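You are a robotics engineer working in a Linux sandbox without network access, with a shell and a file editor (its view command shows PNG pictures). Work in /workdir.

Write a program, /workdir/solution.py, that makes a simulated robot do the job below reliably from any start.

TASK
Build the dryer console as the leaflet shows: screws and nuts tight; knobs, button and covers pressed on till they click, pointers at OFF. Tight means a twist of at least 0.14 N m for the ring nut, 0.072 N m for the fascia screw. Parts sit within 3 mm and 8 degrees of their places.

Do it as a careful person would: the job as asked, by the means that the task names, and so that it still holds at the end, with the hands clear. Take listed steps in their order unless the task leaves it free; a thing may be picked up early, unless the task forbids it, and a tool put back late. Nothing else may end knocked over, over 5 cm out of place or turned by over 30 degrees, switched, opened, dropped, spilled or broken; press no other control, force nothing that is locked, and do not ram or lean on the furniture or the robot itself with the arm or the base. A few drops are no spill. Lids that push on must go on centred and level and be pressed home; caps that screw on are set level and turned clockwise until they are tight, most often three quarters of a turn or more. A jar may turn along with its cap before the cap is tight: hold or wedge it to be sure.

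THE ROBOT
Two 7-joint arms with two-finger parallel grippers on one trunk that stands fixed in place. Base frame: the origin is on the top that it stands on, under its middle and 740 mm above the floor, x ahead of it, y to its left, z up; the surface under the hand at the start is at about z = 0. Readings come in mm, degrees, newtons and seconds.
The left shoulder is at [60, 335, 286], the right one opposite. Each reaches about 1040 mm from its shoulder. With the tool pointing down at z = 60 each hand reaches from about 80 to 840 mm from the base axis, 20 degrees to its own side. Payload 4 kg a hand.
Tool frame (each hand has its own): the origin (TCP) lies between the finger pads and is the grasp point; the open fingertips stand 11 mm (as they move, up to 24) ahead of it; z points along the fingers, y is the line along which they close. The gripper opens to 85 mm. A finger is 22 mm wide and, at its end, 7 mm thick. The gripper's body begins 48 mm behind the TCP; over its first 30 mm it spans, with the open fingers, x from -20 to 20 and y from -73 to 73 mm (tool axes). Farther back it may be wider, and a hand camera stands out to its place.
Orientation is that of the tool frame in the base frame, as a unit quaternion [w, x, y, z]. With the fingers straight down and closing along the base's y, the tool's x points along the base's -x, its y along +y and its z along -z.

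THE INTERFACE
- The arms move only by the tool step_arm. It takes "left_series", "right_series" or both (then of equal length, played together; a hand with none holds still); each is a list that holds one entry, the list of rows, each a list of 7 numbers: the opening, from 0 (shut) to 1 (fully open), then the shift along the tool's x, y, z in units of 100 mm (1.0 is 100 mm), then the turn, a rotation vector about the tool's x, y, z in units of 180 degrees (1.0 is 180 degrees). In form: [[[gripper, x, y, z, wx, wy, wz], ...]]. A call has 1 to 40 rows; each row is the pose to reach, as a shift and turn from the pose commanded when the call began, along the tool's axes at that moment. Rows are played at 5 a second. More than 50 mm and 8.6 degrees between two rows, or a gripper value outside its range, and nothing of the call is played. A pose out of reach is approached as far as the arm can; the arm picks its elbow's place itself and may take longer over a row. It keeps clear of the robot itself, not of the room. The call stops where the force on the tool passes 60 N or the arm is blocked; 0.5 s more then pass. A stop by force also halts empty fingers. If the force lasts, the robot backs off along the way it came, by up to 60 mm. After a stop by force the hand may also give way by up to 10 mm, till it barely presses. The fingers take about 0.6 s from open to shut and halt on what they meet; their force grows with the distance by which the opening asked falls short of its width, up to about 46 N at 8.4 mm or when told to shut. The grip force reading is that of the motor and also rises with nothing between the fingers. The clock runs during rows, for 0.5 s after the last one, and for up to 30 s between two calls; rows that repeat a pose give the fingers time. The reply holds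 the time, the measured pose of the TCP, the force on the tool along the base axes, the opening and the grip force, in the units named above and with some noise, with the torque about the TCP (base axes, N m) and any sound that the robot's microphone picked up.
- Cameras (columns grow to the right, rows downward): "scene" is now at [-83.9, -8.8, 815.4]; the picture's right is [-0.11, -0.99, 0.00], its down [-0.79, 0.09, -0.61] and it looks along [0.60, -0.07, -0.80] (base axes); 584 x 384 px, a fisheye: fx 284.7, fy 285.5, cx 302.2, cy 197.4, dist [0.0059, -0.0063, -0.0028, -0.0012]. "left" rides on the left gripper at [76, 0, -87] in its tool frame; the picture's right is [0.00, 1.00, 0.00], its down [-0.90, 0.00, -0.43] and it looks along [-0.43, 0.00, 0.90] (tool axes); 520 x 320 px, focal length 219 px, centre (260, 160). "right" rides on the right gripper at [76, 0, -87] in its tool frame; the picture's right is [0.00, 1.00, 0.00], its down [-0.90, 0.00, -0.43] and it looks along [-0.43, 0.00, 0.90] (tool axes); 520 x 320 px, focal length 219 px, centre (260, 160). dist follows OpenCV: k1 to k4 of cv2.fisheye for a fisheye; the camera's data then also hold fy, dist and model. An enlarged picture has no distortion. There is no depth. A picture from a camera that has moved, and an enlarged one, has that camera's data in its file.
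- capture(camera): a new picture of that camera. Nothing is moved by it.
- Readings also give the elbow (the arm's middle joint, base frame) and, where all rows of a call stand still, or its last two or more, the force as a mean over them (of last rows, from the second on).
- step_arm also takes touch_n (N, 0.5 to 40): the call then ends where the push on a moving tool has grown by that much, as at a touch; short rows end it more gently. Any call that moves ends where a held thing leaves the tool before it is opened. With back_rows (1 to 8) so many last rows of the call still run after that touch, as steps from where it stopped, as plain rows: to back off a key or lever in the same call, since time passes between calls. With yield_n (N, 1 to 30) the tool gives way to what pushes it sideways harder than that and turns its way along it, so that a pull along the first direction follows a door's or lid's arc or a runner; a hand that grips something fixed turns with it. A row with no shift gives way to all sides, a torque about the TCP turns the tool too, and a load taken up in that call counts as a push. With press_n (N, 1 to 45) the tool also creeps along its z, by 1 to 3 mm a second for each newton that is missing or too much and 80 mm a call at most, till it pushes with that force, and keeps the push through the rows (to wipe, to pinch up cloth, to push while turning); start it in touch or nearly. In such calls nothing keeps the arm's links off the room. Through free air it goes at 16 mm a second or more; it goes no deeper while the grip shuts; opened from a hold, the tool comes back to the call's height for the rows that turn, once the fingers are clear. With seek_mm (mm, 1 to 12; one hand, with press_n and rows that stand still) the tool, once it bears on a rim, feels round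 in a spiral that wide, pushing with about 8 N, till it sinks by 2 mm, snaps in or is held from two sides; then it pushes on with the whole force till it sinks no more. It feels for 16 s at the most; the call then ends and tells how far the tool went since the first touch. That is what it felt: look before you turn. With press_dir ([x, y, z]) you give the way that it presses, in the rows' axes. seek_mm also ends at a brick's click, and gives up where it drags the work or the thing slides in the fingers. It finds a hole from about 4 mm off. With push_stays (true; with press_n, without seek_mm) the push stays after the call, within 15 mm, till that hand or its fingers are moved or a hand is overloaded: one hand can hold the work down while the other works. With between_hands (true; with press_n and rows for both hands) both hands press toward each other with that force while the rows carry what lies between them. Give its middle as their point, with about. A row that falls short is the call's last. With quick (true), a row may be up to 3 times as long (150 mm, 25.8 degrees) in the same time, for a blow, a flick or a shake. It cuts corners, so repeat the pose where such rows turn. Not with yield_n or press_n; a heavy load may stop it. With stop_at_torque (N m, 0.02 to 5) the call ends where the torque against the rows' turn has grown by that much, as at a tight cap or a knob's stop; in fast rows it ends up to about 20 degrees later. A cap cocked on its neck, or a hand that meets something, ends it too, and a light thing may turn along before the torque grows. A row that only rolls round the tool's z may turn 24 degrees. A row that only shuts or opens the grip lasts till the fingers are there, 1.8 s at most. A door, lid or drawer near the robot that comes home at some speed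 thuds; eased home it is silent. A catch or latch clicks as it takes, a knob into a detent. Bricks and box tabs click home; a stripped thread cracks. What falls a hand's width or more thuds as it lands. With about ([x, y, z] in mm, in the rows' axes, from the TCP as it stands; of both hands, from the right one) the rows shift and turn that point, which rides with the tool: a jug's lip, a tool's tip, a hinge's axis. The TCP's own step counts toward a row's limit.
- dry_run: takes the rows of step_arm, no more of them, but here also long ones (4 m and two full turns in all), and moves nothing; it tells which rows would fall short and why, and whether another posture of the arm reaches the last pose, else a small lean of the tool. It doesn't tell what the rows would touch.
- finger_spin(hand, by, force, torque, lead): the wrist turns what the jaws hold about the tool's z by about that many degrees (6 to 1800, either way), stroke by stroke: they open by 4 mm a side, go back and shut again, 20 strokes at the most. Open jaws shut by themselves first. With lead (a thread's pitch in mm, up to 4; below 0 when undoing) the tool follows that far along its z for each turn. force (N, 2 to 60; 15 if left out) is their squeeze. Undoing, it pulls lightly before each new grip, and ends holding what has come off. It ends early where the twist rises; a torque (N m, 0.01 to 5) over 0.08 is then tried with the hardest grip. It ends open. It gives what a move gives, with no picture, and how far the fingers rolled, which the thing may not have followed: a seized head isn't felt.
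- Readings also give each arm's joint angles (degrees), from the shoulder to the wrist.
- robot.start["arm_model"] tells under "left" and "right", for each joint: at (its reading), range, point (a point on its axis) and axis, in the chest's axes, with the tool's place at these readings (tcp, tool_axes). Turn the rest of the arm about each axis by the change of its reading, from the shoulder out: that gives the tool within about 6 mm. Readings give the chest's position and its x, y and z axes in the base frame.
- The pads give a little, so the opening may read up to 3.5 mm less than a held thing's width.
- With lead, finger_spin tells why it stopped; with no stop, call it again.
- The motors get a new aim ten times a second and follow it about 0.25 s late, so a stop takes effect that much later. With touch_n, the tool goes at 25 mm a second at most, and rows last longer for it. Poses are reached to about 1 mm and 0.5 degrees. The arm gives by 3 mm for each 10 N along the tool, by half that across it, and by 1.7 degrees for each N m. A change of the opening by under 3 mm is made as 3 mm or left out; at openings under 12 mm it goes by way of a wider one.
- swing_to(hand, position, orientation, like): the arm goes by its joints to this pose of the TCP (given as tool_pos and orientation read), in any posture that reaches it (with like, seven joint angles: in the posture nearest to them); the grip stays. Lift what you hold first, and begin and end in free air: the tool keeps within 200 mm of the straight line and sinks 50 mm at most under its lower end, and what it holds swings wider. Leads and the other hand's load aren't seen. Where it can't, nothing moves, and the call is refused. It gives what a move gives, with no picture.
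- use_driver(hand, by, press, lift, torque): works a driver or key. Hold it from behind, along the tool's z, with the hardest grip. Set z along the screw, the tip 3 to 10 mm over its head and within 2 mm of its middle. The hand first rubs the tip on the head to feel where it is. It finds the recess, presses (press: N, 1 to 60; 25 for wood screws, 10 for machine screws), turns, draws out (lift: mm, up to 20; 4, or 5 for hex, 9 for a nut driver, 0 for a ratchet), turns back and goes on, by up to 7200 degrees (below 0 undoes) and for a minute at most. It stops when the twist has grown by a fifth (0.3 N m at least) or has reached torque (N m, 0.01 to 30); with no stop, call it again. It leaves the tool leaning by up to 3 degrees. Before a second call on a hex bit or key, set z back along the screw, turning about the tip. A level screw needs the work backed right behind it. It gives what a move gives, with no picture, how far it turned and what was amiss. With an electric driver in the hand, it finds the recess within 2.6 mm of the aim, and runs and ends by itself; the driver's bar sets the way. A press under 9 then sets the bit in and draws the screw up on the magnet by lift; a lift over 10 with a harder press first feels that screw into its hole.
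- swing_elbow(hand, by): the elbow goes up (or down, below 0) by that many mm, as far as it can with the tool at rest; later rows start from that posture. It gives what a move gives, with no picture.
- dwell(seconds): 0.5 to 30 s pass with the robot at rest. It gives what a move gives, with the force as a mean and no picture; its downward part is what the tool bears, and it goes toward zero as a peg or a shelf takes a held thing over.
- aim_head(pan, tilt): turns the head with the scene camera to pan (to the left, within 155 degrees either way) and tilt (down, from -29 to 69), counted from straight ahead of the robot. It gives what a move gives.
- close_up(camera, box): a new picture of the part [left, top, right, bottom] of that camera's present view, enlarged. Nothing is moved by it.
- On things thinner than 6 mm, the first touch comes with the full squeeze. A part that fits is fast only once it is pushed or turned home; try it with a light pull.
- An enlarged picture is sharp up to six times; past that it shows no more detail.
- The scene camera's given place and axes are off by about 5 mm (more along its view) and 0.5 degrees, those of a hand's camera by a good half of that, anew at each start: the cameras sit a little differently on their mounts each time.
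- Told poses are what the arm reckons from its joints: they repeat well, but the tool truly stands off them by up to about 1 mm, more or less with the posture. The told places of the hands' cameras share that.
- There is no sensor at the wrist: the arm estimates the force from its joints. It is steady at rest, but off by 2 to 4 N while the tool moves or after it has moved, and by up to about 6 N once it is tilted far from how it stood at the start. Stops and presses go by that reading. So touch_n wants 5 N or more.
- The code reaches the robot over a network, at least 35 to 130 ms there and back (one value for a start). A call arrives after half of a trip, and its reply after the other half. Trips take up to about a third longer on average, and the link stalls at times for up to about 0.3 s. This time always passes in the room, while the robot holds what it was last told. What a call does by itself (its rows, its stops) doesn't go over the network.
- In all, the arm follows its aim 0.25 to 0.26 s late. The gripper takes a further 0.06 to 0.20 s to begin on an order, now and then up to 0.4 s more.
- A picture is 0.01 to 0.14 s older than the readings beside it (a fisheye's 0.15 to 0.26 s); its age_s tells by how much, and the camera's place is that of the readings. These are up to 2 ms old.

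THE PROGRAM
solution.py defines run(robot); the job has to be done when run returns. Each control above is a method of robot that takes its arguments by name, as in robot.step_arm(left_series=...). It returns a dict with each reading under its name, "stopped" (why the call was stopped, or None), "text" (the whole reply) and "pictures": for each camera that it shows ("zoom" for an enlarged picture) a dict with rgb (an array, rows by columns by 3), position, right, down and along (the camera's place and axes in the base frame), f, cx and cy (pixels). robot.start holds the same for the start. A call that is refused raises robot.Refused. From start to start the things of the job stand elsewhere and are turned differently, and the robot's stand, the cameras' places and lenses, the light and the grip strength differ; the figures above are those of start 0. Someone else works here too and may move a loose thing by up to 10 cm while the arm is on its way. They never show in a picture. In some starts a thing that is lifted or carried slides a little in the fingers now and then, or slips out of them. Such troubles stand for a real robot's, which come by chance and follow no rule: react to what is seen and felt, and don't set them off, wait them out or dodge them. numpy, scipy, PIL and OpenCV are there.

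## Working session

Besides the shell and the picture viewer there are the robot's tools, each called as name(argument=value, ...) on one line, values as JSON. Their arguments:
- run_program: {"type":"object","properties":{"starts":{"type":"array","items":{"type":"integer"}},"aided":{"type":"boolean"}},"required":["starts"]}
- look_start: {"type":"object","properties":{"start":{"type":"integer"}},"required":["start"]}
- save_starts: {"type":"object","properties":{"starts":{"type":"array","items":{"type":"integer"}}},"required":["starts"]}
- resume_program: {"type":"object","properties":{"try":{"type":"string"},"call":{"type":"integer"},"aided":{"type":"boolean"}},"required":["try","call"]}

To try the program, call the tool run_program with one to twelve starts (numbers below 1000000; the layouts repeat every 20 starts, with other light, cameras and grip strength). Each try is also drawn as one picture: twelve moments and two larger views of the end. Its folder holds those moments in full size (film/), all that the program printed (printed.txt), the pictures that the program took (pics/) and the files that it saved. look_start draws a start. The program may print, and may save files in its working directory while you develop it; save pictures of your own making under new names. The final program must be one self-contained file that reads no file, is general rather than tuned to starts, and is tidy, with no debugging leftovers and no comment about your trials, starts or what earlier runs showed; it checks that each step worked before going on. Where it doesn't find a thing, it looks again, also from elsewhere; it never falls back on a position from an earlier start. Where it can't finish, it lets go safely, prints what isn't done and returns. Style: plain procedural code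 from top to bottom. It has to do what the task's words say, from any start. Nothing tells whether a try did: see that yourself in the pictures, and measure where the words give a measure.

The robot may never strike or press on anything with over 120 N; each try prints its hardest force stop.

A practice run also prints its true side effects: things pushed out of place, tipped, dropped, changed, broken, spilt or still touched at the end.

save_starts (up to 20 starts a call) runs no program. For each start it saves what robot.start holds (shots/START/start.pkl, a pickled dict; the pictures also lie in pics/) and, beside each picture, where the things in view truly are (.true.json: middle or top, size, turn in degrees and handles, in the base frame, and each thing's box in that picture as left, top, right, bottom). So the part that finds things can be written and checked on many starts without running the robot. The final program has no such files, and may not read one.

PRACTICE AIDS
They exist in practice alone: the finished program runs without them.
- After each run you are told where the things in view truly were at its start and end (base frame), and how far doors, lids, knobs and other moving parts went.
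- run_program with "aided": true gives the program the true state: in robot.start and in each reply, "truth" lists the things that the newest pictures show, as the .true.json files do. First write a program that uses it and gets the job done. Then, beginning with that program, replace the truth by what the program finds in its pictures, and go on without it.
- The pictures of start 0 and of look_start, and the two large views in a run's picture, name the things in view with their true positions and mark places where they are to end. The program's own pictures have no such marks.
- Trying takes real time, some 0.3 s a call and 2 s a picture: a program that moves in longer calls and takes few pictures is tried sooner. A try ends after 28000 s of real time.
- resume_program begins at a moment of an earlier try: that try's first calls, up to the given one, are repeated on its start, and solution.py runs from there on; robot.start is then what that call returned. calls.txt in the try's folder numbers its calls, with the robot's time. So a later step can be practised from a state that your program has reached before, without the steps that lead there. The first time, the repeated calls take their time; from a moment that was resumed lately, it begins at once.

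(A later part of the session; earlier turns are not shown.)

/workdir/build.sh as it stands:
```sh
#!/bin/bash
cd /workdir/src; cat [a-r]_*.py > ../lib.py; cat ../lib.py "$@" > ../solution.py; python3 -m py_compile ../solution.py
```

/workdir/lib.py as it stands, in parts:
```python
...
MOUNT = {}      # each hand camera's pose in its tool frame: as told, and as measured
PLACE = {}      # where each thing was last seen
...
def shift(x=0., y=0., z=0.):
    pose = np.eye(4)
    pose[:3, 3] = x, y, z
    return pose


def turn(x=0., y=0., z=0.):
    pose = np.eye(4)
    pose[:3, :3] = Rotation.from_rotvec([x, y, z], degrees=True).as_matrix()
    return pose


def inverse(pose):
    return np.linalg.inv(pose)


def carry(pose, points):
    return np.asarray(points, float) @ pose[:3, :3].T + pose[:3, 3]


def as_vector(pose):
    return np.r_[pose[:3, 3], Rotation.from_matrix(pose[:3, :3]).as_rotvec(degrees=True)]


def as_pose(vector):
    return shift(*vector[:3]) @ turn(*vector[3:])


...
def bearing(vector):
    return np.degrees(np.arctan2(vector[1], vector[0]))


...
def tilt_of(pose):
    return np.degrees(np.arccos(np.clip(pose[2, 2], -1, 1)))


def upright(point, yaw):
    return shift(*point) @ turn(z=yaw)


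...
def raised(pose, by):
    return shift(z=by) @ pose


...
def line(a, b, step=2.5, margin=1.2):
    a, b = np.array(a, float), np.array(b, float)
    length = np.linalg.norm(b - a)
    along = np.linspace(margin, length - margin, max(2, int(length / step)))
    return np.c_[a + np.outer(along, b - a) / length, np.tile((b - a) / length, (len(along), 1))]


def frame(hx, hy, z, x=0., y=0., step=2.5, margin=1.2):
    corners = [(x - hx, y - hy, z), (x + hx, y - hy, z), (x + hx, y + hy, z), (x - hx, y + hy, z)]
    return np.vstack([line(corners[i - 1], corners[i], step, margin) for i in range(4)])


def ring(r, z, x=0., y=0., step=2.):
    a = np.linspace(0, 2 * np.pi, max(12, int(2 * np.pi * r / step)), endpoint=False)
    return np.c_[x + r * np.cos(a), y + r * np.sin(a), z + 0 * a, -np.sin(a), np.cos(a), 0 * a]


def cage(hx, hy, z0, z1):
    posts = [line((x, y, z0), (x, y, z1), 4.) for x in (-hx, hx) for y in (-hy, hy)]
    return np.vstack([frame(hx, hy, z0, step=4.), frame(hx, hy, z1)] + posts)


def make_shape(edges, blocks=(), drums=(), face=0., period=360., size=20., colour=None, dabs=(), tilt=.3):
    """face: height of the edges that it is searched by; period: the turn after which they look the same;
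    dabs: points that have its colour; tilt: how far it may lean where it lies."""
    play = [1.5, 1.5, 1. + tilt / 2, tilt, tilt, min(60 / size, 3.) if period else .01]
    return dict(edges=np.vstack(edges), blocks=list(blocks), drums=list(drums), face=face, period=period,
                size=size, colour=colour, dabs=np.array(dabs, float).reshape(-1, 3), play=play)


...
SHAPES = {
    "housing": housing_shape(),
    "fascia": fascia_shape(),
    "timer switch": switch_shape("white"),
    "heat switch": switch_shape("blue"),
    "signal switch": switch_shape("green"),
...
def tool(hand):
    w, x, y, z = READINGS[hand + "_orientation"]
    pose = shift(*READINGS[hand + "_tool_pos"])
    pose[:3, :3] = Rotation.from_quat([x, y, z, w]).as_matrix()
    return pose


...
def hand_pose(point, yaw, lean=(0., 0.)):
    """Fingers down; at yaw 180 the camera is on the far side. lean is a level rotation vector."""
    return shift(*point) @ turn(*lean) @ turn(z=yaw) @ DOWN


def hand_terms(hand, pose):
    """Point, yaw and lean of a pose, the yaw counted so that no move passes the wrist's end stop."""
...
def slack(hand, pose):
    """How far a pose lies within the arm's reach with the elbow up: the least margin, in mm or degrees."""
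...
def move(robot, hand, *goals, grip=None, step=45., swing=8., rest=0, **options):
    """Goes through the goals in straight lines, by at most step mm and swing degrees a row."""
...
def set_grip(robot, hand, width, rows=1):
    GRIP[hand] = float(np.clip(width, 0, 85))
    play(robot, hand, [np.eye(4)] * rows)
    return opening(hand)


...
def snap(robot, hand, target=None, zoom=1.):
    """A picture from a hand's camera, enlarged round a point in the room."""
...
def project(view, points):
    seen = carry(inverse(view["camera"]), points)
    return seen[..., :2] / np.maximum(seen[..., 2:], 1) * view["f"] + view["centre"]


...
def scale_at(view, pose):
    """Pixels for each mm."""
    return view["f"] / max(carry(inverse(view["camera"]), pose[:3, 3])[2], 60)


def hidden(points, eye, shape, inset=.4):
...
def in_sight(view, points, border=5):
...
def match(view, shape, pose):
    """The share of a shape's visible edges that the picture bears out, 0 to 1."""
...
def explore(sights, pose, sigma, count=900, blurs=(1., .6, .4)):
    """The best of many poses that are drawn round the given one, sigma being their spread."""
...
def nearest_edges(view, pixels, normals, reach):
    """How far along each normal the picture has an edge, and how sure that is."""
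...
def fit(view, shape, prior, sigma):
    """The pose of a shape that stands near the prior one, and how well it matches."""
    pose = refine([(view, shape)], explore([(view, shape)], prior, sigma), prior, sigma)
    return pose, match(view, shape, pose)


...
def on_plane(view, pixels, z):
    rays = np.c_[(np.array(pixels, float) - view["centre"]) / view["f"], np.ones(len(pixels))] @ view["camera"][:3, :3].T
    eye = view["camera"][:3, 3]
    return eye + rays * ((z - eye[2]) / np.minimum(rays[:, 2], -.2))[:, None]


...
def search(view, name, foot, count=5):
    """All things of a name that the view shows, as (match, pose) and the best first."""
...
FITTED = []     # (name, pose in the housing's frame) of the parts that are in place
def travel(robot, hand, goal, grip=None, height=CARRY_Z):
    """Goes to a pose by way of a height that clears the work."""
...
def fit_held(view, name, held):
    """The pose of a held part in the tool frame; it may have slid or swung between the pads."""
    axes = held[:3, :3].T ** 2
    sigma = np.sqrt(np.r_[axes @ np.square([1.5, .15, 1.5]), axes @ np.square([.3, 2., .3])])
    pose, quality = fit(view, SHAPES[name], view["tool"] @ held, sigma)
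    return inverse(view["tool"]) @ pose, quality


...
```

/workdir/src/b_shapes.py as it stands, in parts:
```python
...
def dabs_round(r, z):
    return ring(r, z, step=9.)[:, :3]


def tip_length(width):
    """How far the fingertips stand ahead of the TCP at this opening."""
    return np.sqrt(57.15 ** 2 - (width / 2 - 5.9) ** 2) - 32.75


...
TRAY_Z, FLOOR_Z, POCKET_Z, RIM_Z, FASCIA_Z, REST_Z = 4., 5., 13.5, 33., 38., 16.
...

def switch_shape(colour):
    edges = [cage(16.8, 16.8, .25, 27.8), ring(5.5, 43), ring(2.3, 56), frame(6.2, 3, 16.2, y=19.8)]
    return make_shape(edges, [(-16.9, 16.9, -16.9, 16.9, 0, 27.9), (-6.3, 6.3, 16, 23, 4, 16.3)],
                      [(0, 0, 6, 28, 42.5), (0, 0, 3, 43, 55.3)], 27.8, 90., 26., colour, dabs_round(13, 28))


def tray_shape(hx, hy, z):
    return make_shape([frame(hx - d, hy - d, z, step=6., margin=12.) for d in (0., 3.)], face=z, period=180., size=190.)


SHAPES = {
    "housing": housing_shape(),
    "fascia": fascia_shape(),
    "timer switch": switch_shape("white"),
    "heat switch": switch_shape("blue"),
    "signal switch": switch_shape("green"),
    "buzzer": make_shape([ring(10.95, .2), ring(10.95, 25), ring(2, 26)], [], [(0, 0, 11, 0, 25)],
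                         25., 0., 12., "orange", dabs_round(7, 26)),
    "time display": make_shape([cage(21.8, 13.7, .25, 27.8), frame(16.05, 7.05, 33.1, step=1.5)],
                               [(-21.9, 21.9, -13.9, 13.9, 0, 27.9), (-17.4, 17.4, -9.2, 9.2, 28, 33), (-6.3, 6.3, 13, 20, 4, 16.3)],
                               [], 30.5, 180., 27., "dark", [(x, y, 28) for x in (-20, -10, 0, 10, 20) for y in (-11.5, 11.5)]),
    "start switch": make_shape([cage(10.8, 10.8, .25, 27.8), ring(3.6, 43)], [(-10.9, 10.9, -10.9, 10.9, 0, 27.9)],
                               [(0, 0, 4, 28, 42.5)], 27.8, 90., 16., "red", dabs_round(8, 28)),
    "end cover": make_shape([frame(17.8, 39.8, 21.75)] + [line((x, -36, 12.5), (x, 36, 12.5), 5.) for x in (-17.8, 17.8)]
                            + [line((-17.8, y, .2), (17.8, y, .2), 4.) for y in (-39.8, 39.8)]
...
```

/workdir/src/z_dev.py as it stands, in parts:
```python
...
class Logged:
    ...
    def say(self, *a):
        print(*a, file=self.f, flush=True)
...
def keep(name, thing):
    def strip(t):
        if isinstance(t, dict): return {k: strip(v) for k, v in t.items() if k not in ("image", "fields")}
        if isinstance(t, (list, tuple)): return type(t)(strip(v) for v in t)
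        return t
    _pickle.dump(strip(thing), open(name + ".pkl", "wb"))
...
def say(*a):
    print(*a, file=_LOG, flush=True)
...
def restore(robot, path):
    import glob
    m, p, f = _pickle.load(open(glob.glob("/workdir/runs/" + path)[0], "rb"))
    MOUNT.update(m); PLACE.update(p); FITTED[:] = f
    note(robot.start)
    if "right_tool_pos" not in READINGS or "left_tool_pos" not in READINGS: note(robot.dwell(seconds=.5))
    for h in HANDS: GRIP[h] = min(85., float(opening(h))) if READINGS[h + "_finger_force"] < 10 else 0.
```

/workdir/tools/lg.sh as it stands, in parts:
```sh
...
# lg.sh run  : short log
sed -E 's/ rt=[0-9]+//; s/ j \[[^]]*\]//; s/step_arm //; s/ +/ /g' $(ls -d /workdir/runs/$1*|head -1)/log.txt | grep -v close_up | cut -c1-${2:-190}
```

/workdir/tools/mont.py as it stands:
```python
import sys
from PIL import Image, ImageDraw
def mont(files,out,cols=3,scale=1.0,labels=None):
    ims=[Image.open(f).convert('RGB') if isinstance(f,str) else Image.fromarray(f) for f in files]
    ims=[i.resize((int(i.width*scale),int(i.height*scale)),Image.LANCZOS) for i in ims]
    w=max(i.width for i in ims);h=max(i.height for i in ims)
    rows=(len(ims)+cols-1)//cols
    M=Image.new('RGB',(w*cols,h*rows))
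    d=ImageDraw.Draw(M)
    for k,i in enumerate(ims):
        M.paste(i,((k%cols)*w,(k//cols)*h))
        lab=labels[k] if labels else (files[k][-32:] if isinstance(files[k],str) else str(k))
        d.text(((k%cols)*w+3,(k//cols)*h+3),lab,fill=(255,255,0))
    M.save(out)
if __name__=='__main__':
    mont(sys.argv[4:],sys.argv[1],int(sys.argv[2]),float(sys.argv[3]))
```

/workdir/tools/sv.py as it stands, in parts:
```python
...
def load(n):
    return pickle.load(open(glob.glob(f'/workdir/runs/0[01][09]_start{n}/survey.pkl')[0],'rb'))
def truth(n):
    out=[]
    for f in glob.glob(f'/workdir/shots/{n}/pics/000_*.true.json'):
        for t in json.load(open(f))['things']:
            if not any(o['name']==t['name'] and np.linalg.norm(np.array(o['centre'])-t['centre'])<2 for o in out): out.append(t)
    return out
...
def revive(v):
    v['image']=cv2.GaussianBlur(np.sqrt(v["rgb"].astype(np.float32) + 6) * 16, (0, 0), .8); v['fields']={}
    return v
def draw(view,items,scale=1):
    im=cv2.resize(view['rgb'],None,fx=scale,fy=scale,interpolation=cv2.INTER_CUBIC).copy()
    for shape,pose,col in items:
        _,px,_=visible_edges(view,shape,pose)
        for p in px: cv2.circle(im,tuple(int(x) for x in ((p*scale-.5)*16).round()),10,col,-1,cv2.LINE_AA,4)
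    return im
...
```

resume_program(try="011_start0", call=14)

```text
start 0: the program ran to its end; ended at 137 s after 89 calls; force stops 0; side effects: none; picture: runs/017_start0/film.png
truly, at the start (base frame, mm): console housing middle [508.0, -134.0, 17.0], turned 99.0 degrees; timer switch middle [632.0, -508.0, 32.0], turned 96.0 degrees; heat switch middle [560.0, -515.0, 32.0], turned 96.0 degrees; signal switch middle [704.0, -500.0, 32.0], turned 96.0 degrees; buzzer middle [697.0, -415.0, 17.0], turned 96.0 degrees; time display middle [623.0, -423.0, 21.0], turned 96.0 degrees; start switch middle [554.0, -431.0, 26.0], turned 96.0 degrees; console fascia middle [673.0, -126.0, 19.0], turned 93.0 degrees; ring nut middle [628.0, 233.0, 8.0], turned 95.0 degrees; control knob middle [632.0, 177.0, 17.0], turned 95.0 degrees; ring nut middle [562.0, 228.0, 8.0], turned 95.0 degrees; control knob middle [566.0, 171.0, 17.0], turned 95.0 degrees; ring nut middle [496.0, 223.0, 8.0], turned 95.0 degrees; control knob middle [501.0, 166.0, 17.0], turned 95.0 degrees; start button middle [412.0, 203.0, 11.0], turned 38.0 degrees; fascia screw middle [304.0, 197.0, 4.0], turned -21.0 degrees
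truly, at the end (base frame, mm): console housing middle [508.0, -134.0, 17.0], turned 99.0 degrees; timer switch middle [632.0, -508.0, 32.0], turned 96.0 degrees; heat switch middle [560.0, -515.0, 32.0], turned 96.0 degrees; signal switch middle [704.0, -500.0, 32.0], turned 96.0 degrees; time display middle [623.0, -423.0, 21.0], turned 96.0 degrees; start switch middle [554.0, -431.0, 26.0], turned 96.0 degrees; console fascia middle [673.0, -126.0, 19.0], turned 93.0 degrees; ring nut middle [628.0, 233.0, 8.0], turned 95.0 degrees; control knob middle [632.0, 177.0, 17.0], turned 95.0 degrees; ring nut middle [562.0, 228.0, 8.0], turned 95.0 degrees; control knob middle [566.0, 171.0, 17.0], turned 95.0 degrees; ring nut middle [496.0, 223.0, 8.0], turned 95.0 degrees; control knob middle [501.0, 166.0, 17.0], turned 95.0 degrees; start button middle [412.0, 203.0, 11.0], turned 38.0 degrees; fascia screw middle [304.0, 197.0, 4.0], turned -21.0 degrees; end cover middle [475.0, -522.0, 15.0], turned 96.0 degrees
```

```bash
cd /workdir && cat > tools/bundle.py <<'EOF'
import sys; sys.path.insert(0,'/workdir/tools')
from sv import *
np.set_printoptions(precision=2,suppress=True,linewidth=170)
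def bundle(views,fn,par,pose,free=(2,2,2,.01,.01,2),psig=1.,per=.25):
    names=list(par); x=np.array([par[k] for k in names],float); x0=x.copy(); nv=len(views); off=np.zeros((nv,3))
    mk=lambda x:fn(**dict(zip(names,x)))
    pose=explore([(v,mk(x)) for v in views],pose,free,2000); prior=pose.copy()
    def alle(sh,eye):
        s=dict(sh); e=[sh['edges']]
        for X,Y,r,z0,z1 in sh['drums']:
            sp=np.arccos(min(r/np.hypot(eye[0]-X,eye[1]-Y),1.))
            for a in np.arctan2(eye[1]-Y,eye[0]-X)+np.array([-sp,sp]):
                e.append(np.array([[X+r*np.cos(a),Y+r*np.sin(a),z,0,0,1] for z in np.linspace(z0+.5,z1-.5,6)]))
        return np.vstack(e)
    for reach in (1.,.8,.6,.5,.4,.3,.3):
        J=[];E=[];W=[]
        for i,v in enumerate(views):
            P=shift(*off[i])@pose; eye=carry(inverse(P),v['camera'][:3,3]); sh=mk(x); e=alle(sh,eye)
            ok=~hidden(e[:,:3],eye,sh)&in_sight(v,carry(P,e[:,:3]))
            px=project(v,carry(P,e[ok,:3])); al=project(v,carry(P,e[ok,:3]+.1*e[ok,3:]))-px; al/=np.linalg.norm(al,axis=1,keepdims=True); nr=al[:,::-1]*[-1,1]
            sc=scale_at(v,P); o,s=nearest_edges(v,px,nr,max(1.5,reach*sc))
            cols=[]
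            for k in range(6): cols.append(((project(v,carry(P@as_pose(.01*np.eye(6)[k]),e[ok,:3]))-px)*nr).sum(1)/.01)
            for k in range(len(x)):
                e2=alle(mk(x+1e-5*np.eye(len(x))[k]),eye)
                cols.append(((project(v,carry(P,e2[ok,:3]))-px)*nr).sum(1)/1e-5 if len(e2)==len(e) else 0*o)
            for j in range(nv):
                for k in range(3): cols.append(((project(v,carry(P,e[ok,:3])+.01*np.eye(3)[k])-px)*nr).sum(1)/.01*(i==j))
            J.append(np.array(cols).T/sc);E.append(o/sc);W.append(s/.25**2)
        J,E,W=map(np.concatenate,(J,E,W))
        pull=np.r_[np.array(free,float),np.full(len(x),psig),np.full(3*nv,per)]**-2.; drift=np.r_[as_vector(inverse(prior)@pose),x-x0,off.ravel()]; d=np.zeros(len(pull))
        for _ in range(6):
            t=W/(1+((E-J@d)/(.35*reach))**2); d=np.linalg.solve(J.T@(J*t[:,None])+np.diag(pull),J.T@(t*E)-pull*drift)
        pose=pose@as_pose(d[:6]); x=x+d[6:6+len(x)]; off+=d[6+len(x):].reshape(-1,3)
    print('pose',as_vector(pose),'offs',abs(off).max().round(2),{k:round(float(a),2) for k,a in zip(names,x)},'q',[round(match(v,mk(x),shift(*o)@pose),2) for v,o in zip(views,off)])
    return [draw(v,[(mk(x),shift(*o)@pose,(255,0,0))]) for v,o in zip(views,off)]
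EOF
cat > /tmp/b1.py <<'EOF'
import sys; sys.path.insert(0,'/workdir/tools')
from bundle import *
M=pickle.load(open('/workdir/runs/017_start0/multi.pkl','rb'))
for k in M: [revive(v) for v in M[k]]
R=(2,2,2,.01,.01,.01); ims=[]
def knob(r0,z0,r1,z1,r2,z2,r3,z3): return make_shape([ring(r0,z0),ring(r1,z1),ring(r2,z2),ring(r3,z3)],[],[(0,0,r0,0,z1),(0,0,r2-.2,z1,z2)])
ims+=bundle(M['control knob'],knob,dict(r0=17.8,z0=0.1,r1=17.6,z1=6.5,r2=15.8,z2=24,r3=14,z3=26),upright((566,171,4),95),R)[:2]
def nut(r,z,ri,zi): return make_shape([ring(r,.1),ring(r-.1,z),ring(ri,zi)],[],[(0,0,r,0,z)])
ims+=bundle(M['ring nut'],nut,dict(r=10.8,z=7.8,ri=6.6,zi=8),upright((562,228,4),95),R)[:2]
def button(r,z1,r2,z2,zs): return make_shape([ring(r,.1),ring(r,z1),ring(r2,z2),ring(r,zs)],[],[(0,0,r,0,z1)])
ims+=bundle(M['start button'],button,dict(r=11,z1=11.5,r2=9.6,z2=13,zs=7),upright((412,202,4),95),R)[:2]
def sw(h,z,rb,zb,rs,zs): return make_shape([cage(h,h,.25,z), ring(rb,zb), ring(rs,zs), frame(6.2, 3, 16.2, y=19.8)], [(-h-.1,h+.1,-h-.1,h+.1, 0, z+.1), (-6.3, 6.3, 16, 23, 4, 16.3)],[(0, 0, 6, 28, zb-.5), (0, 0, 3, zb, zs-.7)])
ims+=bundle(M['heat switch'],sw,dict(h=16.8,z=27.8,rb=5.5,zb=43,rs=2.3,zs=56),upright((563.8,-514,4),96))[:2]
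def cover(a,b,z,zu,z0): return make_shape([frame(a,b,z)] + [line((x, -36, zu), (x, 36, zu), 5.) for x in (-a,a)]+ [line((-a, y, z0), (a, y, z0), 4.) for y in (-b,b)]+ [line((x, y, 0), (x, y, 22), 4.) for x in (-a,a) for y in (-b,b)],[(-a-.1,a+.1,-b-.1,b+.1,zu-.1,z+.1), (-17.9, 17.9, 36.7, 39.9, 0, 21.9), (-17.9, 17.9, -39.9, -36.7, 0, 21.9)])
ims+=bundle(M['end cover'],cover,dict(a=17.8,b=39.8,z=21.75,zu=12.5,z0=.2),upright((474.5,-521,4),96))[:2]
def post(r,z,ri,d): return make_shape([ring(r,.1,x=x) for x in (-d,d)]+[ring(r,z,x=x) for x in (-d,d)]+[ring(ri,z,x=x) for x in (-d,d)],[],[(x,0,r,0,z) for x in(-d,d)])
ims+=[M['post'][i]['rgb'] for i in (1,2)]
ims+=[v['rgb'] for k in ('screw1','screw2') for v in M[k]]
mont(ims,'/workdir/view/a.png',4,.9)
for k,p in (('time display',upright((625.7,-421.5,4),96)),('start switch',upright((554,-429.5,4),96)),('buzzer',upright((697,-413,4),90)),('heat switch',upright((563.8,-514,4),96))):
    print(k,[as_vector(fit(v,SHAPES[k],p,[2,2,2,.1,.1,1])[0])[:3] for v in M[k]])
EOF
python3 /tmp/b1.py
```

```text
pose [566.46 170.93   5.1   -0.     0.01  95.  ] offs 0.27 {'r0': 17.76, 'z0': -0.14, 'r1': 17.85, 'z1': 7.76, 'r2': 15.68, 'z2': 23.45, 'r3': 13.9, 'z3': 25.58} q [0.87, 0.86, 0.81, 0.87]
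pose [561.84 227.82   3.71   0.01  -0.    94.99] offs 0.3 {'r': 10.54, 'z': 8.42, 'ri': 6.8, 'zi': 8.42} q [0.8, 0.64, 0.81, 0.79]
pose [412.44 202.49   5.19  -0.     0.    95.  ] offs 0.14 {'r': 10.88, 'z1': 11.18, 'r2': 9.4, 'z2': 12.74, 'zs': 7.23} q [0.9, 0.86, 0.85, 0.92]
pose [ 563.81 -514.28    4.53    0.      0.01   96.47] offs 0.47 {'h': 16.65, 'z': 27.94, 'rb': 5.93, 'zb': 42.04, 'rs': 2.18, 'zs': 56.19} q [0.78, 0.78, 0.84, 0.75]
pose [ 474.85 -521.36    3.57   -0.01    0.02   96.24] offs 0.47 {'a': 17.56, 'b': 39.58, 'z': 22.66, 'zu': 11.98, 'z0': -0.35} q [0.76, 0.8, 0.84, 0.75]
time display [array([ 625.85, -421.86,    4.58]), array([ 625.6 , -421.43,    4.2 ]), array([ 626.06, -421.34,    3.99]), array([ 626.37, -421.09,    3.71])]
start switch [array([ 554.65, -428.96,    3.16]), array([ 554.39, -429.14,    3.5 ]), array([ 553.36, -429.99,    3.03]), array([ 553.83, -430.25,    4.28])]
buzzer [array([ 697.18, -415.47,    4.49]), array([ 697.  , -413.62,    4.32]), array([ 697.31, -413.35,    4.18]), array([ 698.05, -413.23,    4.28])]
heat switch [array([ 564.56, -513.63,    3.14]), array([ 563.71, -514.01,    3.81]), array([ 563.01, -514.54,    3.46]), array([ 563.3 , -514.49,    4.38])]
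```

View /workdir/view/a.png

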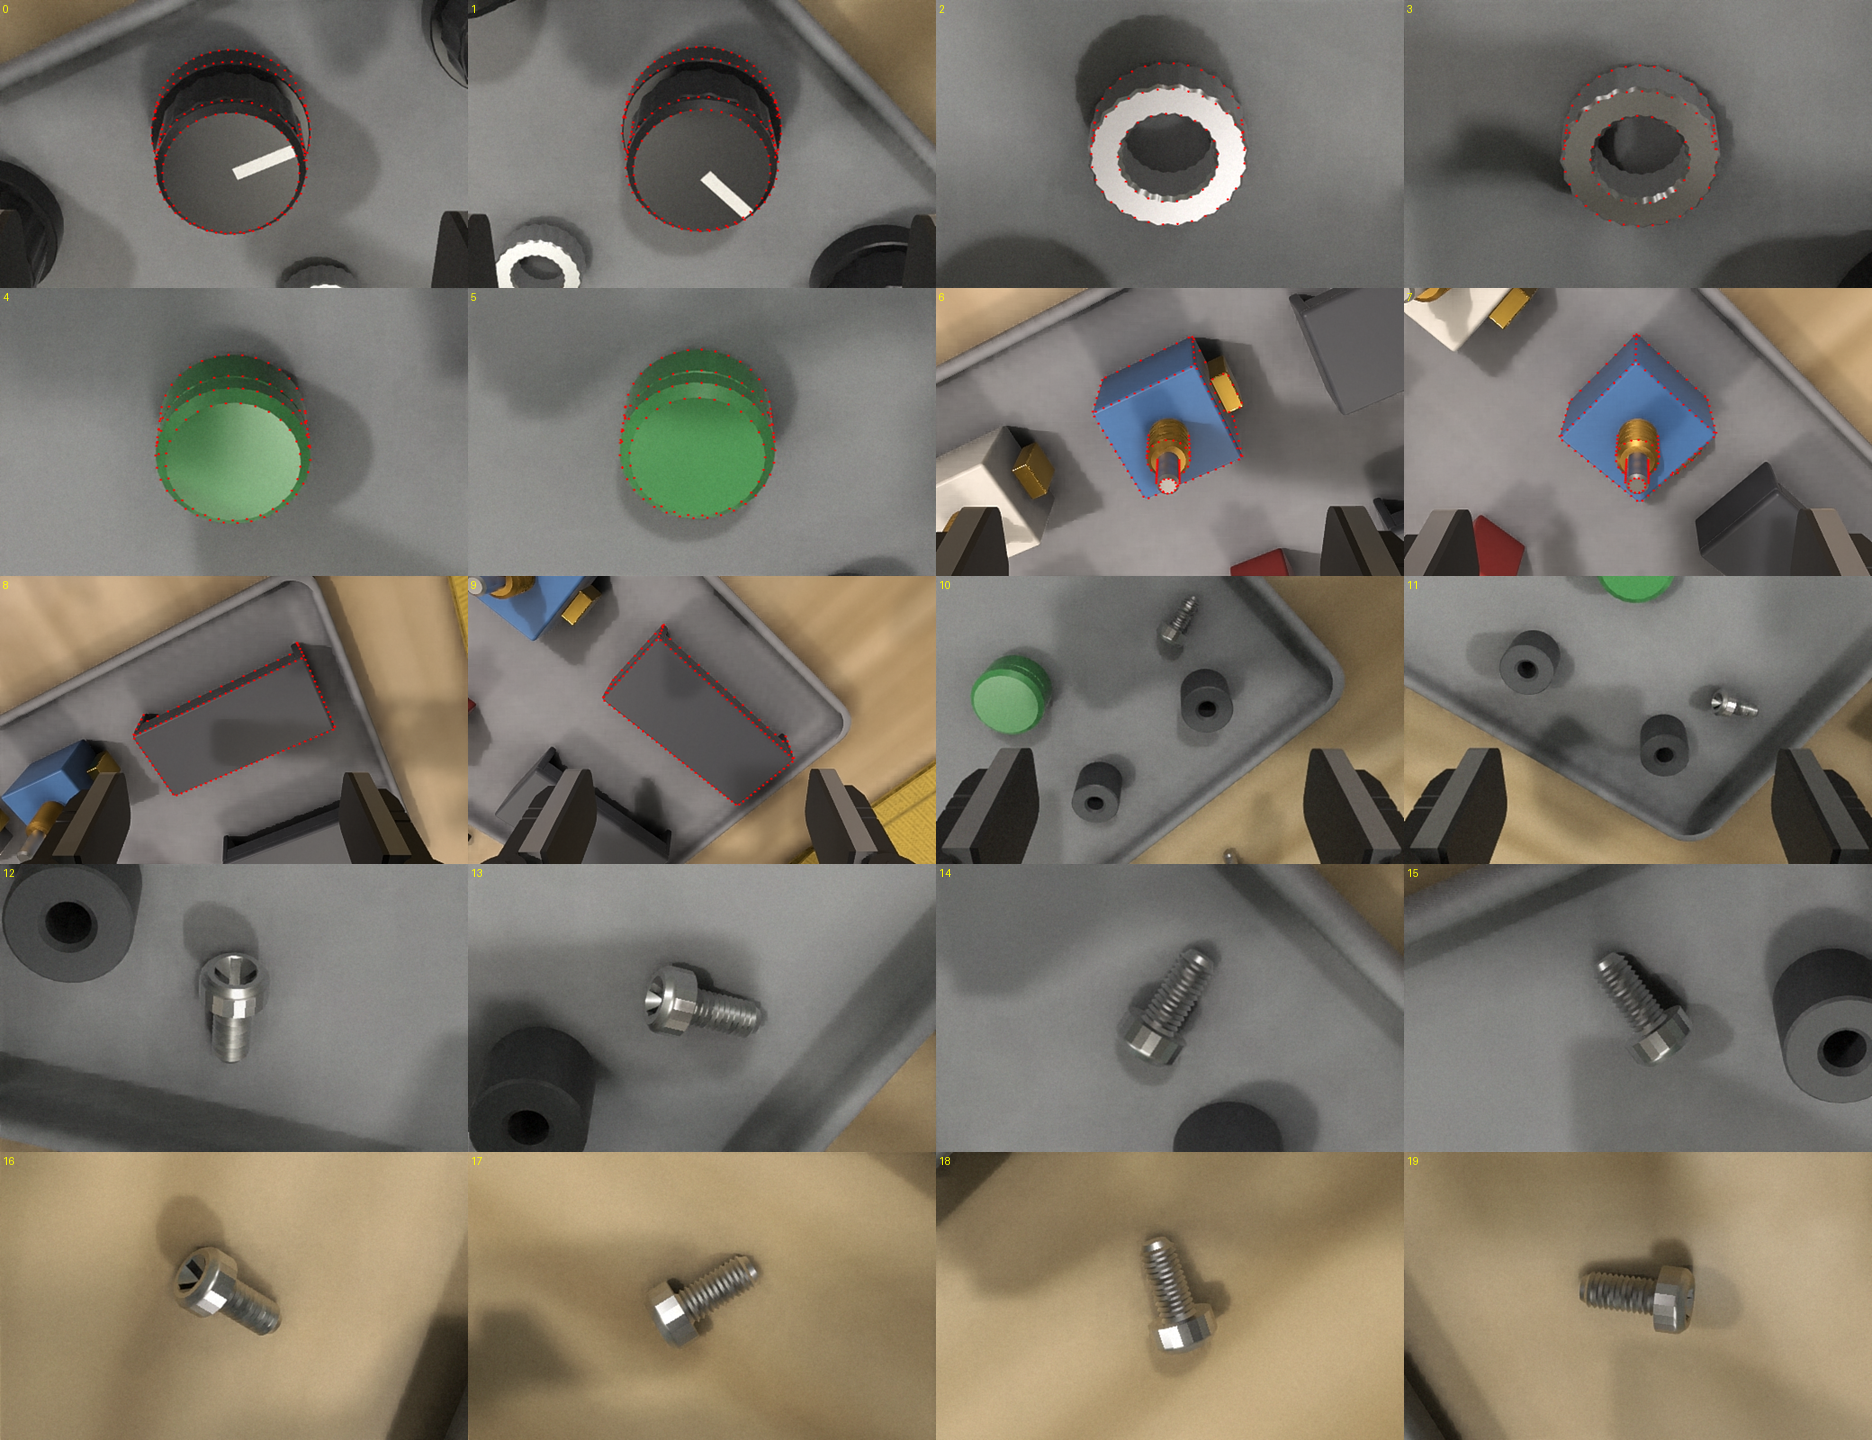

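```bash
cd /workdir && cat > /tmp/b2.py <<'EOF'
import sys; sys.path.insert(0,'/workdir/tools')
from bundle import *
M=pickle.load(open('/workdir/runs/017_start0/multi.pkl','rb'))
for k in ('screw1','screw2','post'): [revive(v) for v in M[k]]
ims=[]
def screw(rt,rs,z1,rh,z2,r3,z3): return make_shape([ring(rt,0,step=.7),ring(rh,z1,step=1),ring(rh,z2,step=1),ring(r3,z3,step=1)],[],[(0,0,rs,1.5,z1),(0,0,rh,z1,z2),(0,0,r3,z2,z3)])
def lying(p,yaw): return shift(*p)@turn(z=yaw)@turn(y=76)@shift(z=-7.5)
for k,p in (('screw1',(397,148,7.7)),('screw2',(304,197,3.7))):
    par=dict(rt=1.5,rs=2.35,z1=10,rh=4.3,z2=13.3,r3=3.4,z3=14.5); sh=screw(**par)
    c=[explore([(v,sh) for v in M[k]],lying(p,y),[1,1,1,6,2,.01],600) for y in range(0,360,20)]
    best=max(c,key=lambda P:sum(match(v,sh,P) for v in M[k]))
    ims+=bundle(M[k],screw,par,best,(.5,.5,.5,3,3,.01),.5)
    print('tilt',tilt_of(best),'head',carry(best,[0,0,12]),'tip',best[:3,3])
def post(r,z,ri,d): return make_shape([ring(r,.1,x=x) for x in (-d,d)]+[ring(r,z,x=x) for x in (-d,d)]+[ring(ri,z,x=x) for x in (-d,d)],[],[(x,0,r,0,z) for x in(-d,d)])
v=M['post'][2]; a,b=on_plane(v,[(222/.9-0,0)],17)[0],0
pa,pb=on_plane(v,[((1529-1404)/.9,(668-576)/.9),((1664-1404)/.9,(754-576)/.9)],17); print(pa,pb)
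ims+=bundle(M['post'],post,dict(r=8,z=13,ri=2.8,d=np.linalg.norm(pa-pb)/2),upright([*((pa+pb)/2)[:2],4],bearing(pa-pb)),(2,2,.5,.01,.01,2))[:2]
P=pickle.load(open('/workdir/view/pans.pkl','rb'))
def tray(a,b,z,w): return make_shape([frame(a-d,b-d,z,step=5.,margin=14.) for d in (0.,w)])
for n,c,y in ((0,(503,226,0),95),):
    ims+=bundle([revive(P[n][k]) for k in('left_pan','left_pan2')]+M['post'],tray,dict(a=93,b=163,z=18,w=3),upright(c,y),(2,2,.1,.01,.01,.5),3.)[:1]
v=revive(P[7]['right_pan2']); ims+=bundle([revive(P[7]['right_pan']),v],tray,dict(a=90,b=165,z=12,w=3),search(v,'switch tray',0,1)[0][1],(2,2,.1,.01,.01,.5),3.)[:1]
mont([cv2.resize(i,(520,320),interpolation=cv2.INTER_AREA) for i in ims],'/workdir/view/a.png',4,.9)
for n in range(20):
    print(n,[(t['name'][:8],t['centre'],t['size'],t['yaw']) for t in truth(n) if t['name'] not in SHAPES and 'console' not in t['name']])
EOF
python3 /tmp/b2.py
```

```text
pose [399.16 140.63   7.02 -70.17  50.55  87.39] offs 0.23 {'rt': 1.64, 'rs': 2.38, 'z1': 10.84, 'rh': 4.49, 'z2': 13.78, 'r3': 3.6, 'z3': 14.88} q [0.64, 0.52, 0.39, 0.47]
tilt 76.09619138600883 head [395.73 152.29   9.89] tip [398.52 140.98   7.01]
pose [310.4  194.22   2.6  -99.63  19.1  128.15] offs 0.27 {'rt': 1.95, 'rs': 2.36, 'z1': 10.21, 'rh': 4.51, 'z2': 13.25, 'r3': 3.36, 'z3': 14.34} q [0.73, 0.42, 0.41, 0.54]
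tilt 75.547024514789 head [299.55 198.44   5.26] tip [310.39 194.26   2.26]
[369.33 206.33  17.  ] [372.61 157.07  17.  ]
pose [370.83 182.06   5.31  -0.01  -0.    94.65] offs 0.35 {'r': 7.74, 'z': 12.99, 'ri': 2.57, 'd': 24.84} q [0.86, 0.89, 0.88, 0.89]
pose [501.8  226.95  -0.03   0.    -0.    94.8 ] offs 0.87 {'a': 92.75, 'b': 162.84, 'z': 17.23, 'w': 2.59} q [0.69, 0.78, 0.4, 0.59, 0.74, 0.59]
pose [ 545.09 -472.51    1.77    0.21   -0.08   93.15] offs 0.22 {'a': 89.62, 'b': 164.17, 'z': 12.41, 'w': 2.75} q [0.57, 0.68]
0 []
1 []
2 []
3 []
4 []
5 []
6 []
7 []
8 []
9 []
10 []
11 []
12 []
13 []
14 []
15 []
16 [('fascia r', [634.0, -144.0, 8.0], [300.0, 80.0, 16.0], 81.0)]
17 []
18 []
19 []
```

View /workdir/view/a.png

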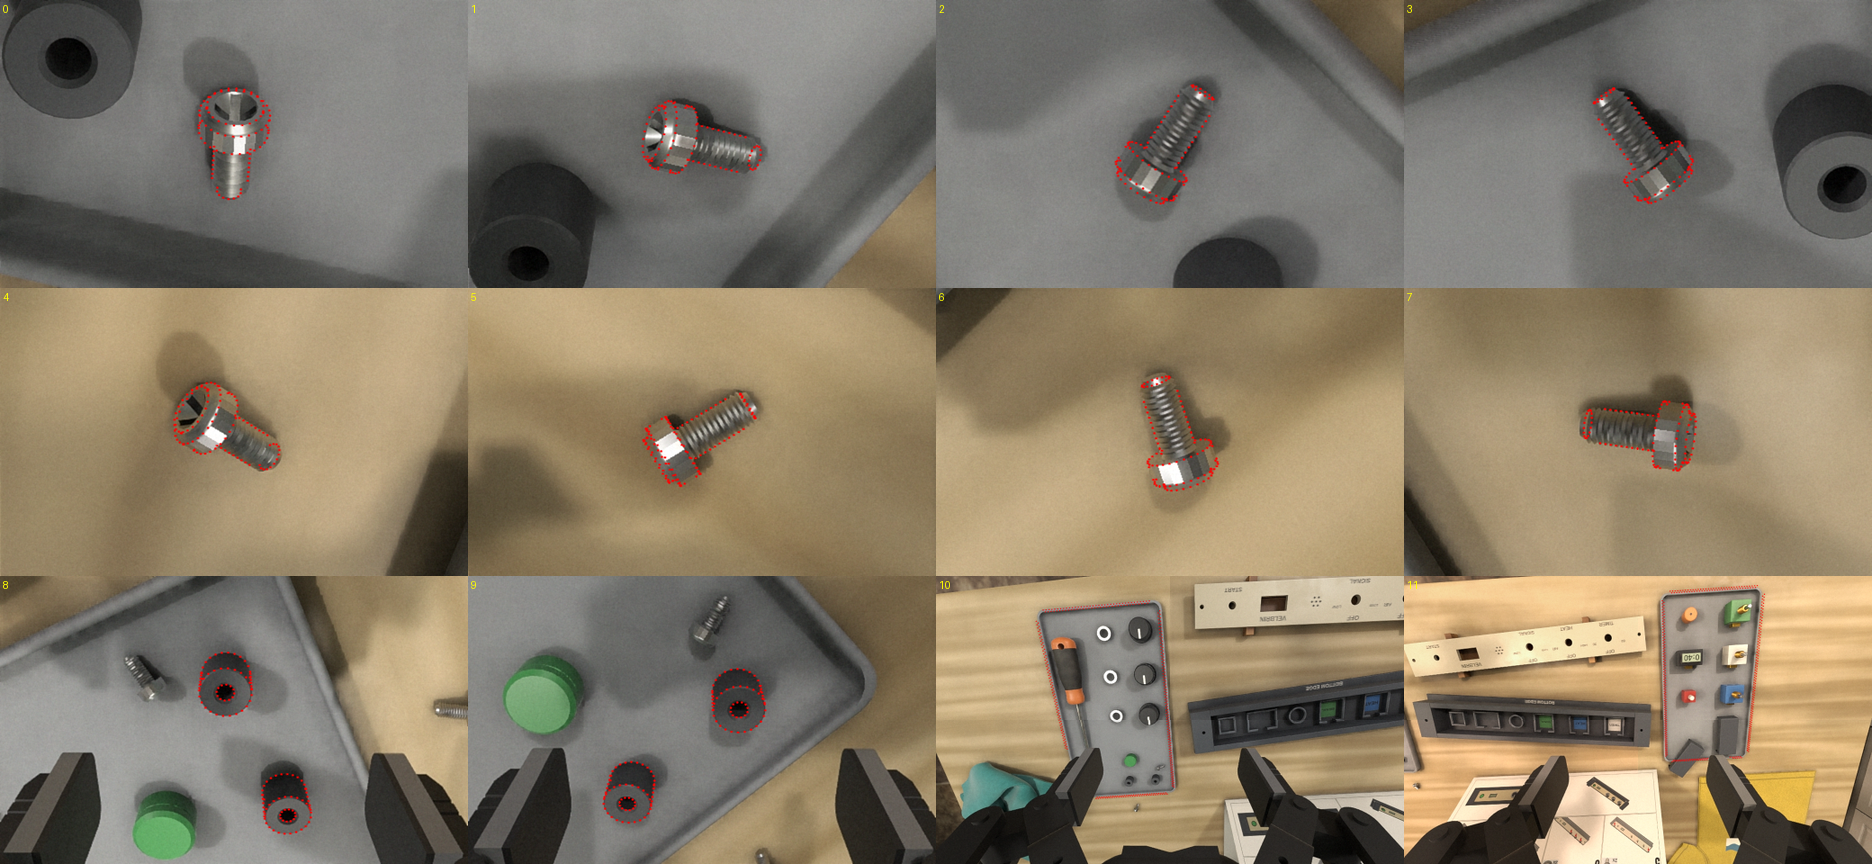

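```bash
cd /workdir && python3 - <<'EOF'
s=open('/workdir/src/b_shapes.py').read()
a=s.index('def switch_shape(');b=s.index('SHAPES = {')
s=s[:a]+'''def switch_shape(colour):
    edges = [cage(16.7, 16.7, .25, 27.9), ring(5.9, 42), ring(2.2, 56), frame(6.2, 3, 16.2, y=19.8)]
    return make_shape(edges, [(-16.9, 16.9, -16.9, 16.9, 0, 28), (-6.3, 6.3, 16, 23, 4, 16.3)],
                      [(0, 0, 6, 28, 42), (0, 0, 3, 43, 55.3)], 27.9, 90., 26., colour, dabs_round(13, 28))


def cover_shape():
    edges = [frame(17.65, 39.65, 22)] + [line((x, -36, 12), (x, 36, 12), 5.) for x in (-17.65, 17.65)]
    edges += [line((-17.65, y, 0), (17.65, y, 0), 4.) for y in (-39.65, 39.65)]
    edges += [line((x, y, 0), (x, y, 22), 4.) for x in (-17.65, 17.65) for y in (-39.65, 39.65)]
    blocks = [(-17.8, 17.8, -39.8, 39.8, 12, 22), (-17.8, 17.8, 36.7, 39.8, 0, 22), (-17.8, 17.8, -39.8, -36.7, 0, 22)]
    return make_shape(edges, blocks, [], 22., 180., 45., "dark", [(x, y, 22) for x in (-10, 10) for y in range(-30, 31, 15)], 4.)


def tray_shape(hx, hy, z, posts=()):
    edges = [frame(hx - d, hy - d, z, step=6., margin=14.) for d in (0., 2.6)]
    edges += [ring(r, z, x, y) for x, y in posts for r in (7.75, 2.6)]
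    rims = [(-hx, hx, y - 2, y + 2, 0, z) for y in (2 - hy, hy - 2)] + [(x - 2, x + 2, -hy, hy, 0, z) for x in (2 - hx, hx - 2)]
    return make_shape(edges, rims, [(x, y, 7.75, TRAY_Z, z) for x, y in posts], z, 180., 190.)


'''+s[b:]
a=s.index('    "end cover": make_shape(')
s=s[:a]+'''    "end cover": cover_shape(),
    "ring nut": make_shape([ring(10.6, 0), ring(10.6, 8.1), ring(6.8, 8.1)], [], [(0, 0, 10.6, 0, 8.1)],
                           8., 0., 12., "grey", dabs_round(8.7, 8)),
    "control knob": make_shape([ring(17.8, 0), ring(17.8, 7.9), ring(15.7, 23.7), ring(13.9, 25.9)], [],
                               [(0, 0, 17.8, 0, 7.9), (0, 0, 15.6, 7.9, 23.7), (0, 0, 13.9, 23.7, 25.9)],
                               24., 0., 19., "dark", dabs_round(10, 26)),
    "start button": make_shape([ring(10.9, 0), ring(10.9, 11.3), ring(9.4, 12.9)], [], [(0, 0, 10.9, 0, 11.3), (0, 0, 9.4, 11.3, 12.9)],
                               12., 0., 12., "green", dabs_round(6, 13)),
    "fascia screw": make_shape([ring(r, z, step=1.) for r, z in ((1.6, 0), (4.45, 10.7), (4.45, 13.7), (3.5, 14.8))], [],
                               [(0, 0, 2.4, 1.3, 10.7), (0, 0, 4.45, 10.7, 13.7), (0, 0, 3.5, 13.7, 14.8)], 14., 0., 10., "grey"),
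    "knob tray": tray_shape(93, 163, 17.5, [(-7.3, 135.3), (-57, 135.3)]),
    "switch tray": tray_shape(89, 164, 12.),
}
'''
open('/workdir/src/b_shapes.py','w').write(s)
EOF
cat > src/t_2.py <<'EOF'
HEAD=12.2
def lying(head,yaw): return shift(*head)@turn(z=yaw)@turn(y=-76)@shift(z=-HEAD)   # yaw: direction head -> tip
def run(robot):
    robot=Logged(robot); restore(robot,'013_start0/state.pkl')
    move(robot,'right',hand_pose((520,-450,180),180))
    hand='left'; name='fascia screw'; sh=SHAPES[name]
    H=upright((514.5,-131,0),101)
    part=lying((395.7,152.3,8.65),-76)
    def grasp(part):
        head=carry(part,[0,0,HEAD]); yaw=bearing(-part[:3,2])
        return hand_pose(head+[0,0,tip_length(9)-4.15],yaw)@shift(x=7.5)
    g=grasp(part); say('slack',slack(hand,g))
    travel(robot,hand,raised(g,32),grip=30)
    v=snap(robot,hand,carry(part,[0,0,8]),6)
    part,q=fit(v,sh,part,[1.5,1.5,1.5,8,1,.01])
    g=grasp(part); g[2,3]=4.5+tip_length(9)
    move(robot,hand,raised(g,6),grip=17); move(robot,hand,raised(g,-2),touch_n=6)
    say('touch',as_vector(inverse(g)@tool(hand)))
    move(robot,hand,raised(tool(hand),.9))
    say('width',set_grip(robot,hand,0))
    held=inverse(tool(hand))@part; held[1,3]=0
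    move(robot,hand,raised(tool(hand),100))
    v=snap(robot,hand,carry(tool(hand)@held,[0,0,8]),6); held,q=fit_held(v,name,held); say('held',held[:3,3],held[:3,2])
    def standing(H,az,up):
        side=np.cross(held[:3,2],[0,1,0]); side/=np.linalg.norm(side)   # in the tool frame, level when the screw stands
        side*=np.sign(side[2])
        F=np.eye(4); F[:3,:3]=np.c_[side,np.cross(held[:3,2],side),held[:3,2]]; F[:3,3]=held[:3,3]
        return upright(carry(H,[212,0,FASCIA_Z+up]),az)@inverse(F)
    for az in range(-130,-60,10): say(az,slack(hand,standing(H,az,0)),hand_terms(hand,standing(H,az,0)))
    az=-112
    g=standing(H,az,12); t=hand_terms(hand,g)
    move(robot,hand,hand_pose(t[:3]+[0,0,70],t[3]),raised(g,70))
    move(robot,hand,g)
    for i in range(2):
        v=snap(robot,hand,carry(H,[205,0,40]),2.5)
        held,q=fit_held(v,name,held); say('held',held[:3,3],held[:3,2])
        F,q=fit(v,SHAPES['fascia'],H@shift(z=33),[1.5,1.5,1.,.3,.1,.3]); H=F@shift(z=-33)
        move(robot,hand,standing(H,az,3))
    g=standing(H,az,-7)
    move(robot,hand,g,touch_n=6); say('tip',carry(inverse(H)@tool(hand),held[:3,3]))
    v=snap(robot,hand,carry(H,[212,0,40]),5); fit_held(v,name,held)
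    set_grip(robot,hand,24,2)
    v=snap(robot,hand,carry(H,[212,0,40]),5); fit(v,sh,H@shift(212,0,33),[.5,.5,2,3,3,.01])
    move(robot,hand,raised(tool(hand),70))
    g=hand_pose(carry(H,[212,0,100]),190)
    move(robot,hand,hand_pose(g[:3,3]+[0,0,20],t[3]),g)
    v=snap(robot,hand,carry(H,[212,0,40]),5); fit(v,sh,H@shift(212,0,33),[.5,.5,2,3,3,.01])
    PLACE['housing']=H
    keep('state',(MOUNT,PLACE,FITTED))
EOF
./build.sh z_dev.py t_2.py; sed -i "s/| cut -c1/| sed 's\/STOP stopped in row [0-9]* ([a-z]* hand): the force on the tool changed by as much as was asked; the c\\\\?\/TOUCH\/' | cut -c1/" tools/lg.sh; cat tools/lg.sh
```

```text
#!/bin/bash
# lg.sh run  : short log
sed -E 's/ rt=[0-9]+//; s/ j \[[^]]*\]//; s/step_arm //; s/ +/ /g' $(ls -d /workdir/runs/$1*|head -1)/log.txt | grep -v close_up | sed 's/STOP stopped in row [0-9]* ([a-z]* hand): the force on the tool changed by as much as was asked; the c\?/TOUCH/' | cut -c1-${2:-190}
```

resume_program(try="013_start0", call=118)

```text
start 0: the program ran to its end; ended at 198 s after 23 calls; force stops 0; side effects: none; picture: runs/018_start0/film.png
truly, at the start (base frame, mm): console housing middle [508.0, -134.0, 17.0], turned 99.0 degrees; timer switch middle [632.0, -508.0, 32.0], turned 96.0 degrees; heat switch middle [560.0, -515.0, 32.0], turned 96.0 degrees; signal switch middle [704.0, -500.0, 32.0], turned 96.0 degrees; buzzer middle [697.0, -415.0, 17.0], turned 96.0 degrees; time display middle [623.0, -423.0, 21.0], turned 96.0 degrees; start switch middle [554.0, -431.0, 26.0], turned 96.0 degrees; console fascia middle [673.0, -126.0, 19.0], turned 93.0 degrees; ring nut middle [628.0, 233.0, 8.0], turned 95.0 degrees; control knob middle [632.0, 177.0, 17.0],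 turned 95.0 degrees; ring nut middle [562.0, 228.0, 8.0], turned 95.0 degrees; control knob middle [566.0, 171.0, 17.0], turned 95.0 degrees; ring nut middle [496.0, 223.0, 8.0], turned 95.0 degrees; control knob middle [501.0, 166.0, 17.0], turned 95.0 degrees; start button middle [412.0, 203.0, 11.0], turned 38.0 degrees; fascia screw middle [304.0, 197.0, 4.0], turned -21.0 degrees
truly, at the end (base frame, mm): console housing middle [514.0, -132.0, 17.0], turned 101.0 degrees; timer switch middle [541.0, -284.0, 33.0], turned 101.0 degrees; heat switch middle [527.0, -212.0, 33.0], turned 101.0 degrees; time display middle [491.0, -26.0, 22.0], turned 101.0 degrees; start switch middle [483.0, 33.0, 27.0], turned 101.0 degrees; console fascia middle [515.0, -131.0, 36.0], turned 101.0 degrees; ring nut middle [627.0, 233.0, 8.0], turned 95.0 degrees; control knob middle [632.0, 176.0, 17.0], turned 95.0 degrees; ring nut middle [561.0, 228.0, 8.0], turned 95.0 degrees; control knob middle [566.0, 171.0, 17.0], turned 95.0 degrees; ring nut middle [496.0, 223.0, 8.0], turned 95.0 degrees; control knob middle [500.0, 166.0, 17.0], turned 95.0 degrees; start button middle [412.0, 203.0, 11.0], turned 38.0 degrees; end cover middle [475.0, -522.0, 15.0], turned 96.0 degrees; fascia screw middle [396.0, 148.0, 7.0], turned -119.0 degrees; end cover middle [465.0, -438.0, 15.0], turned 96.0 degrees
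```

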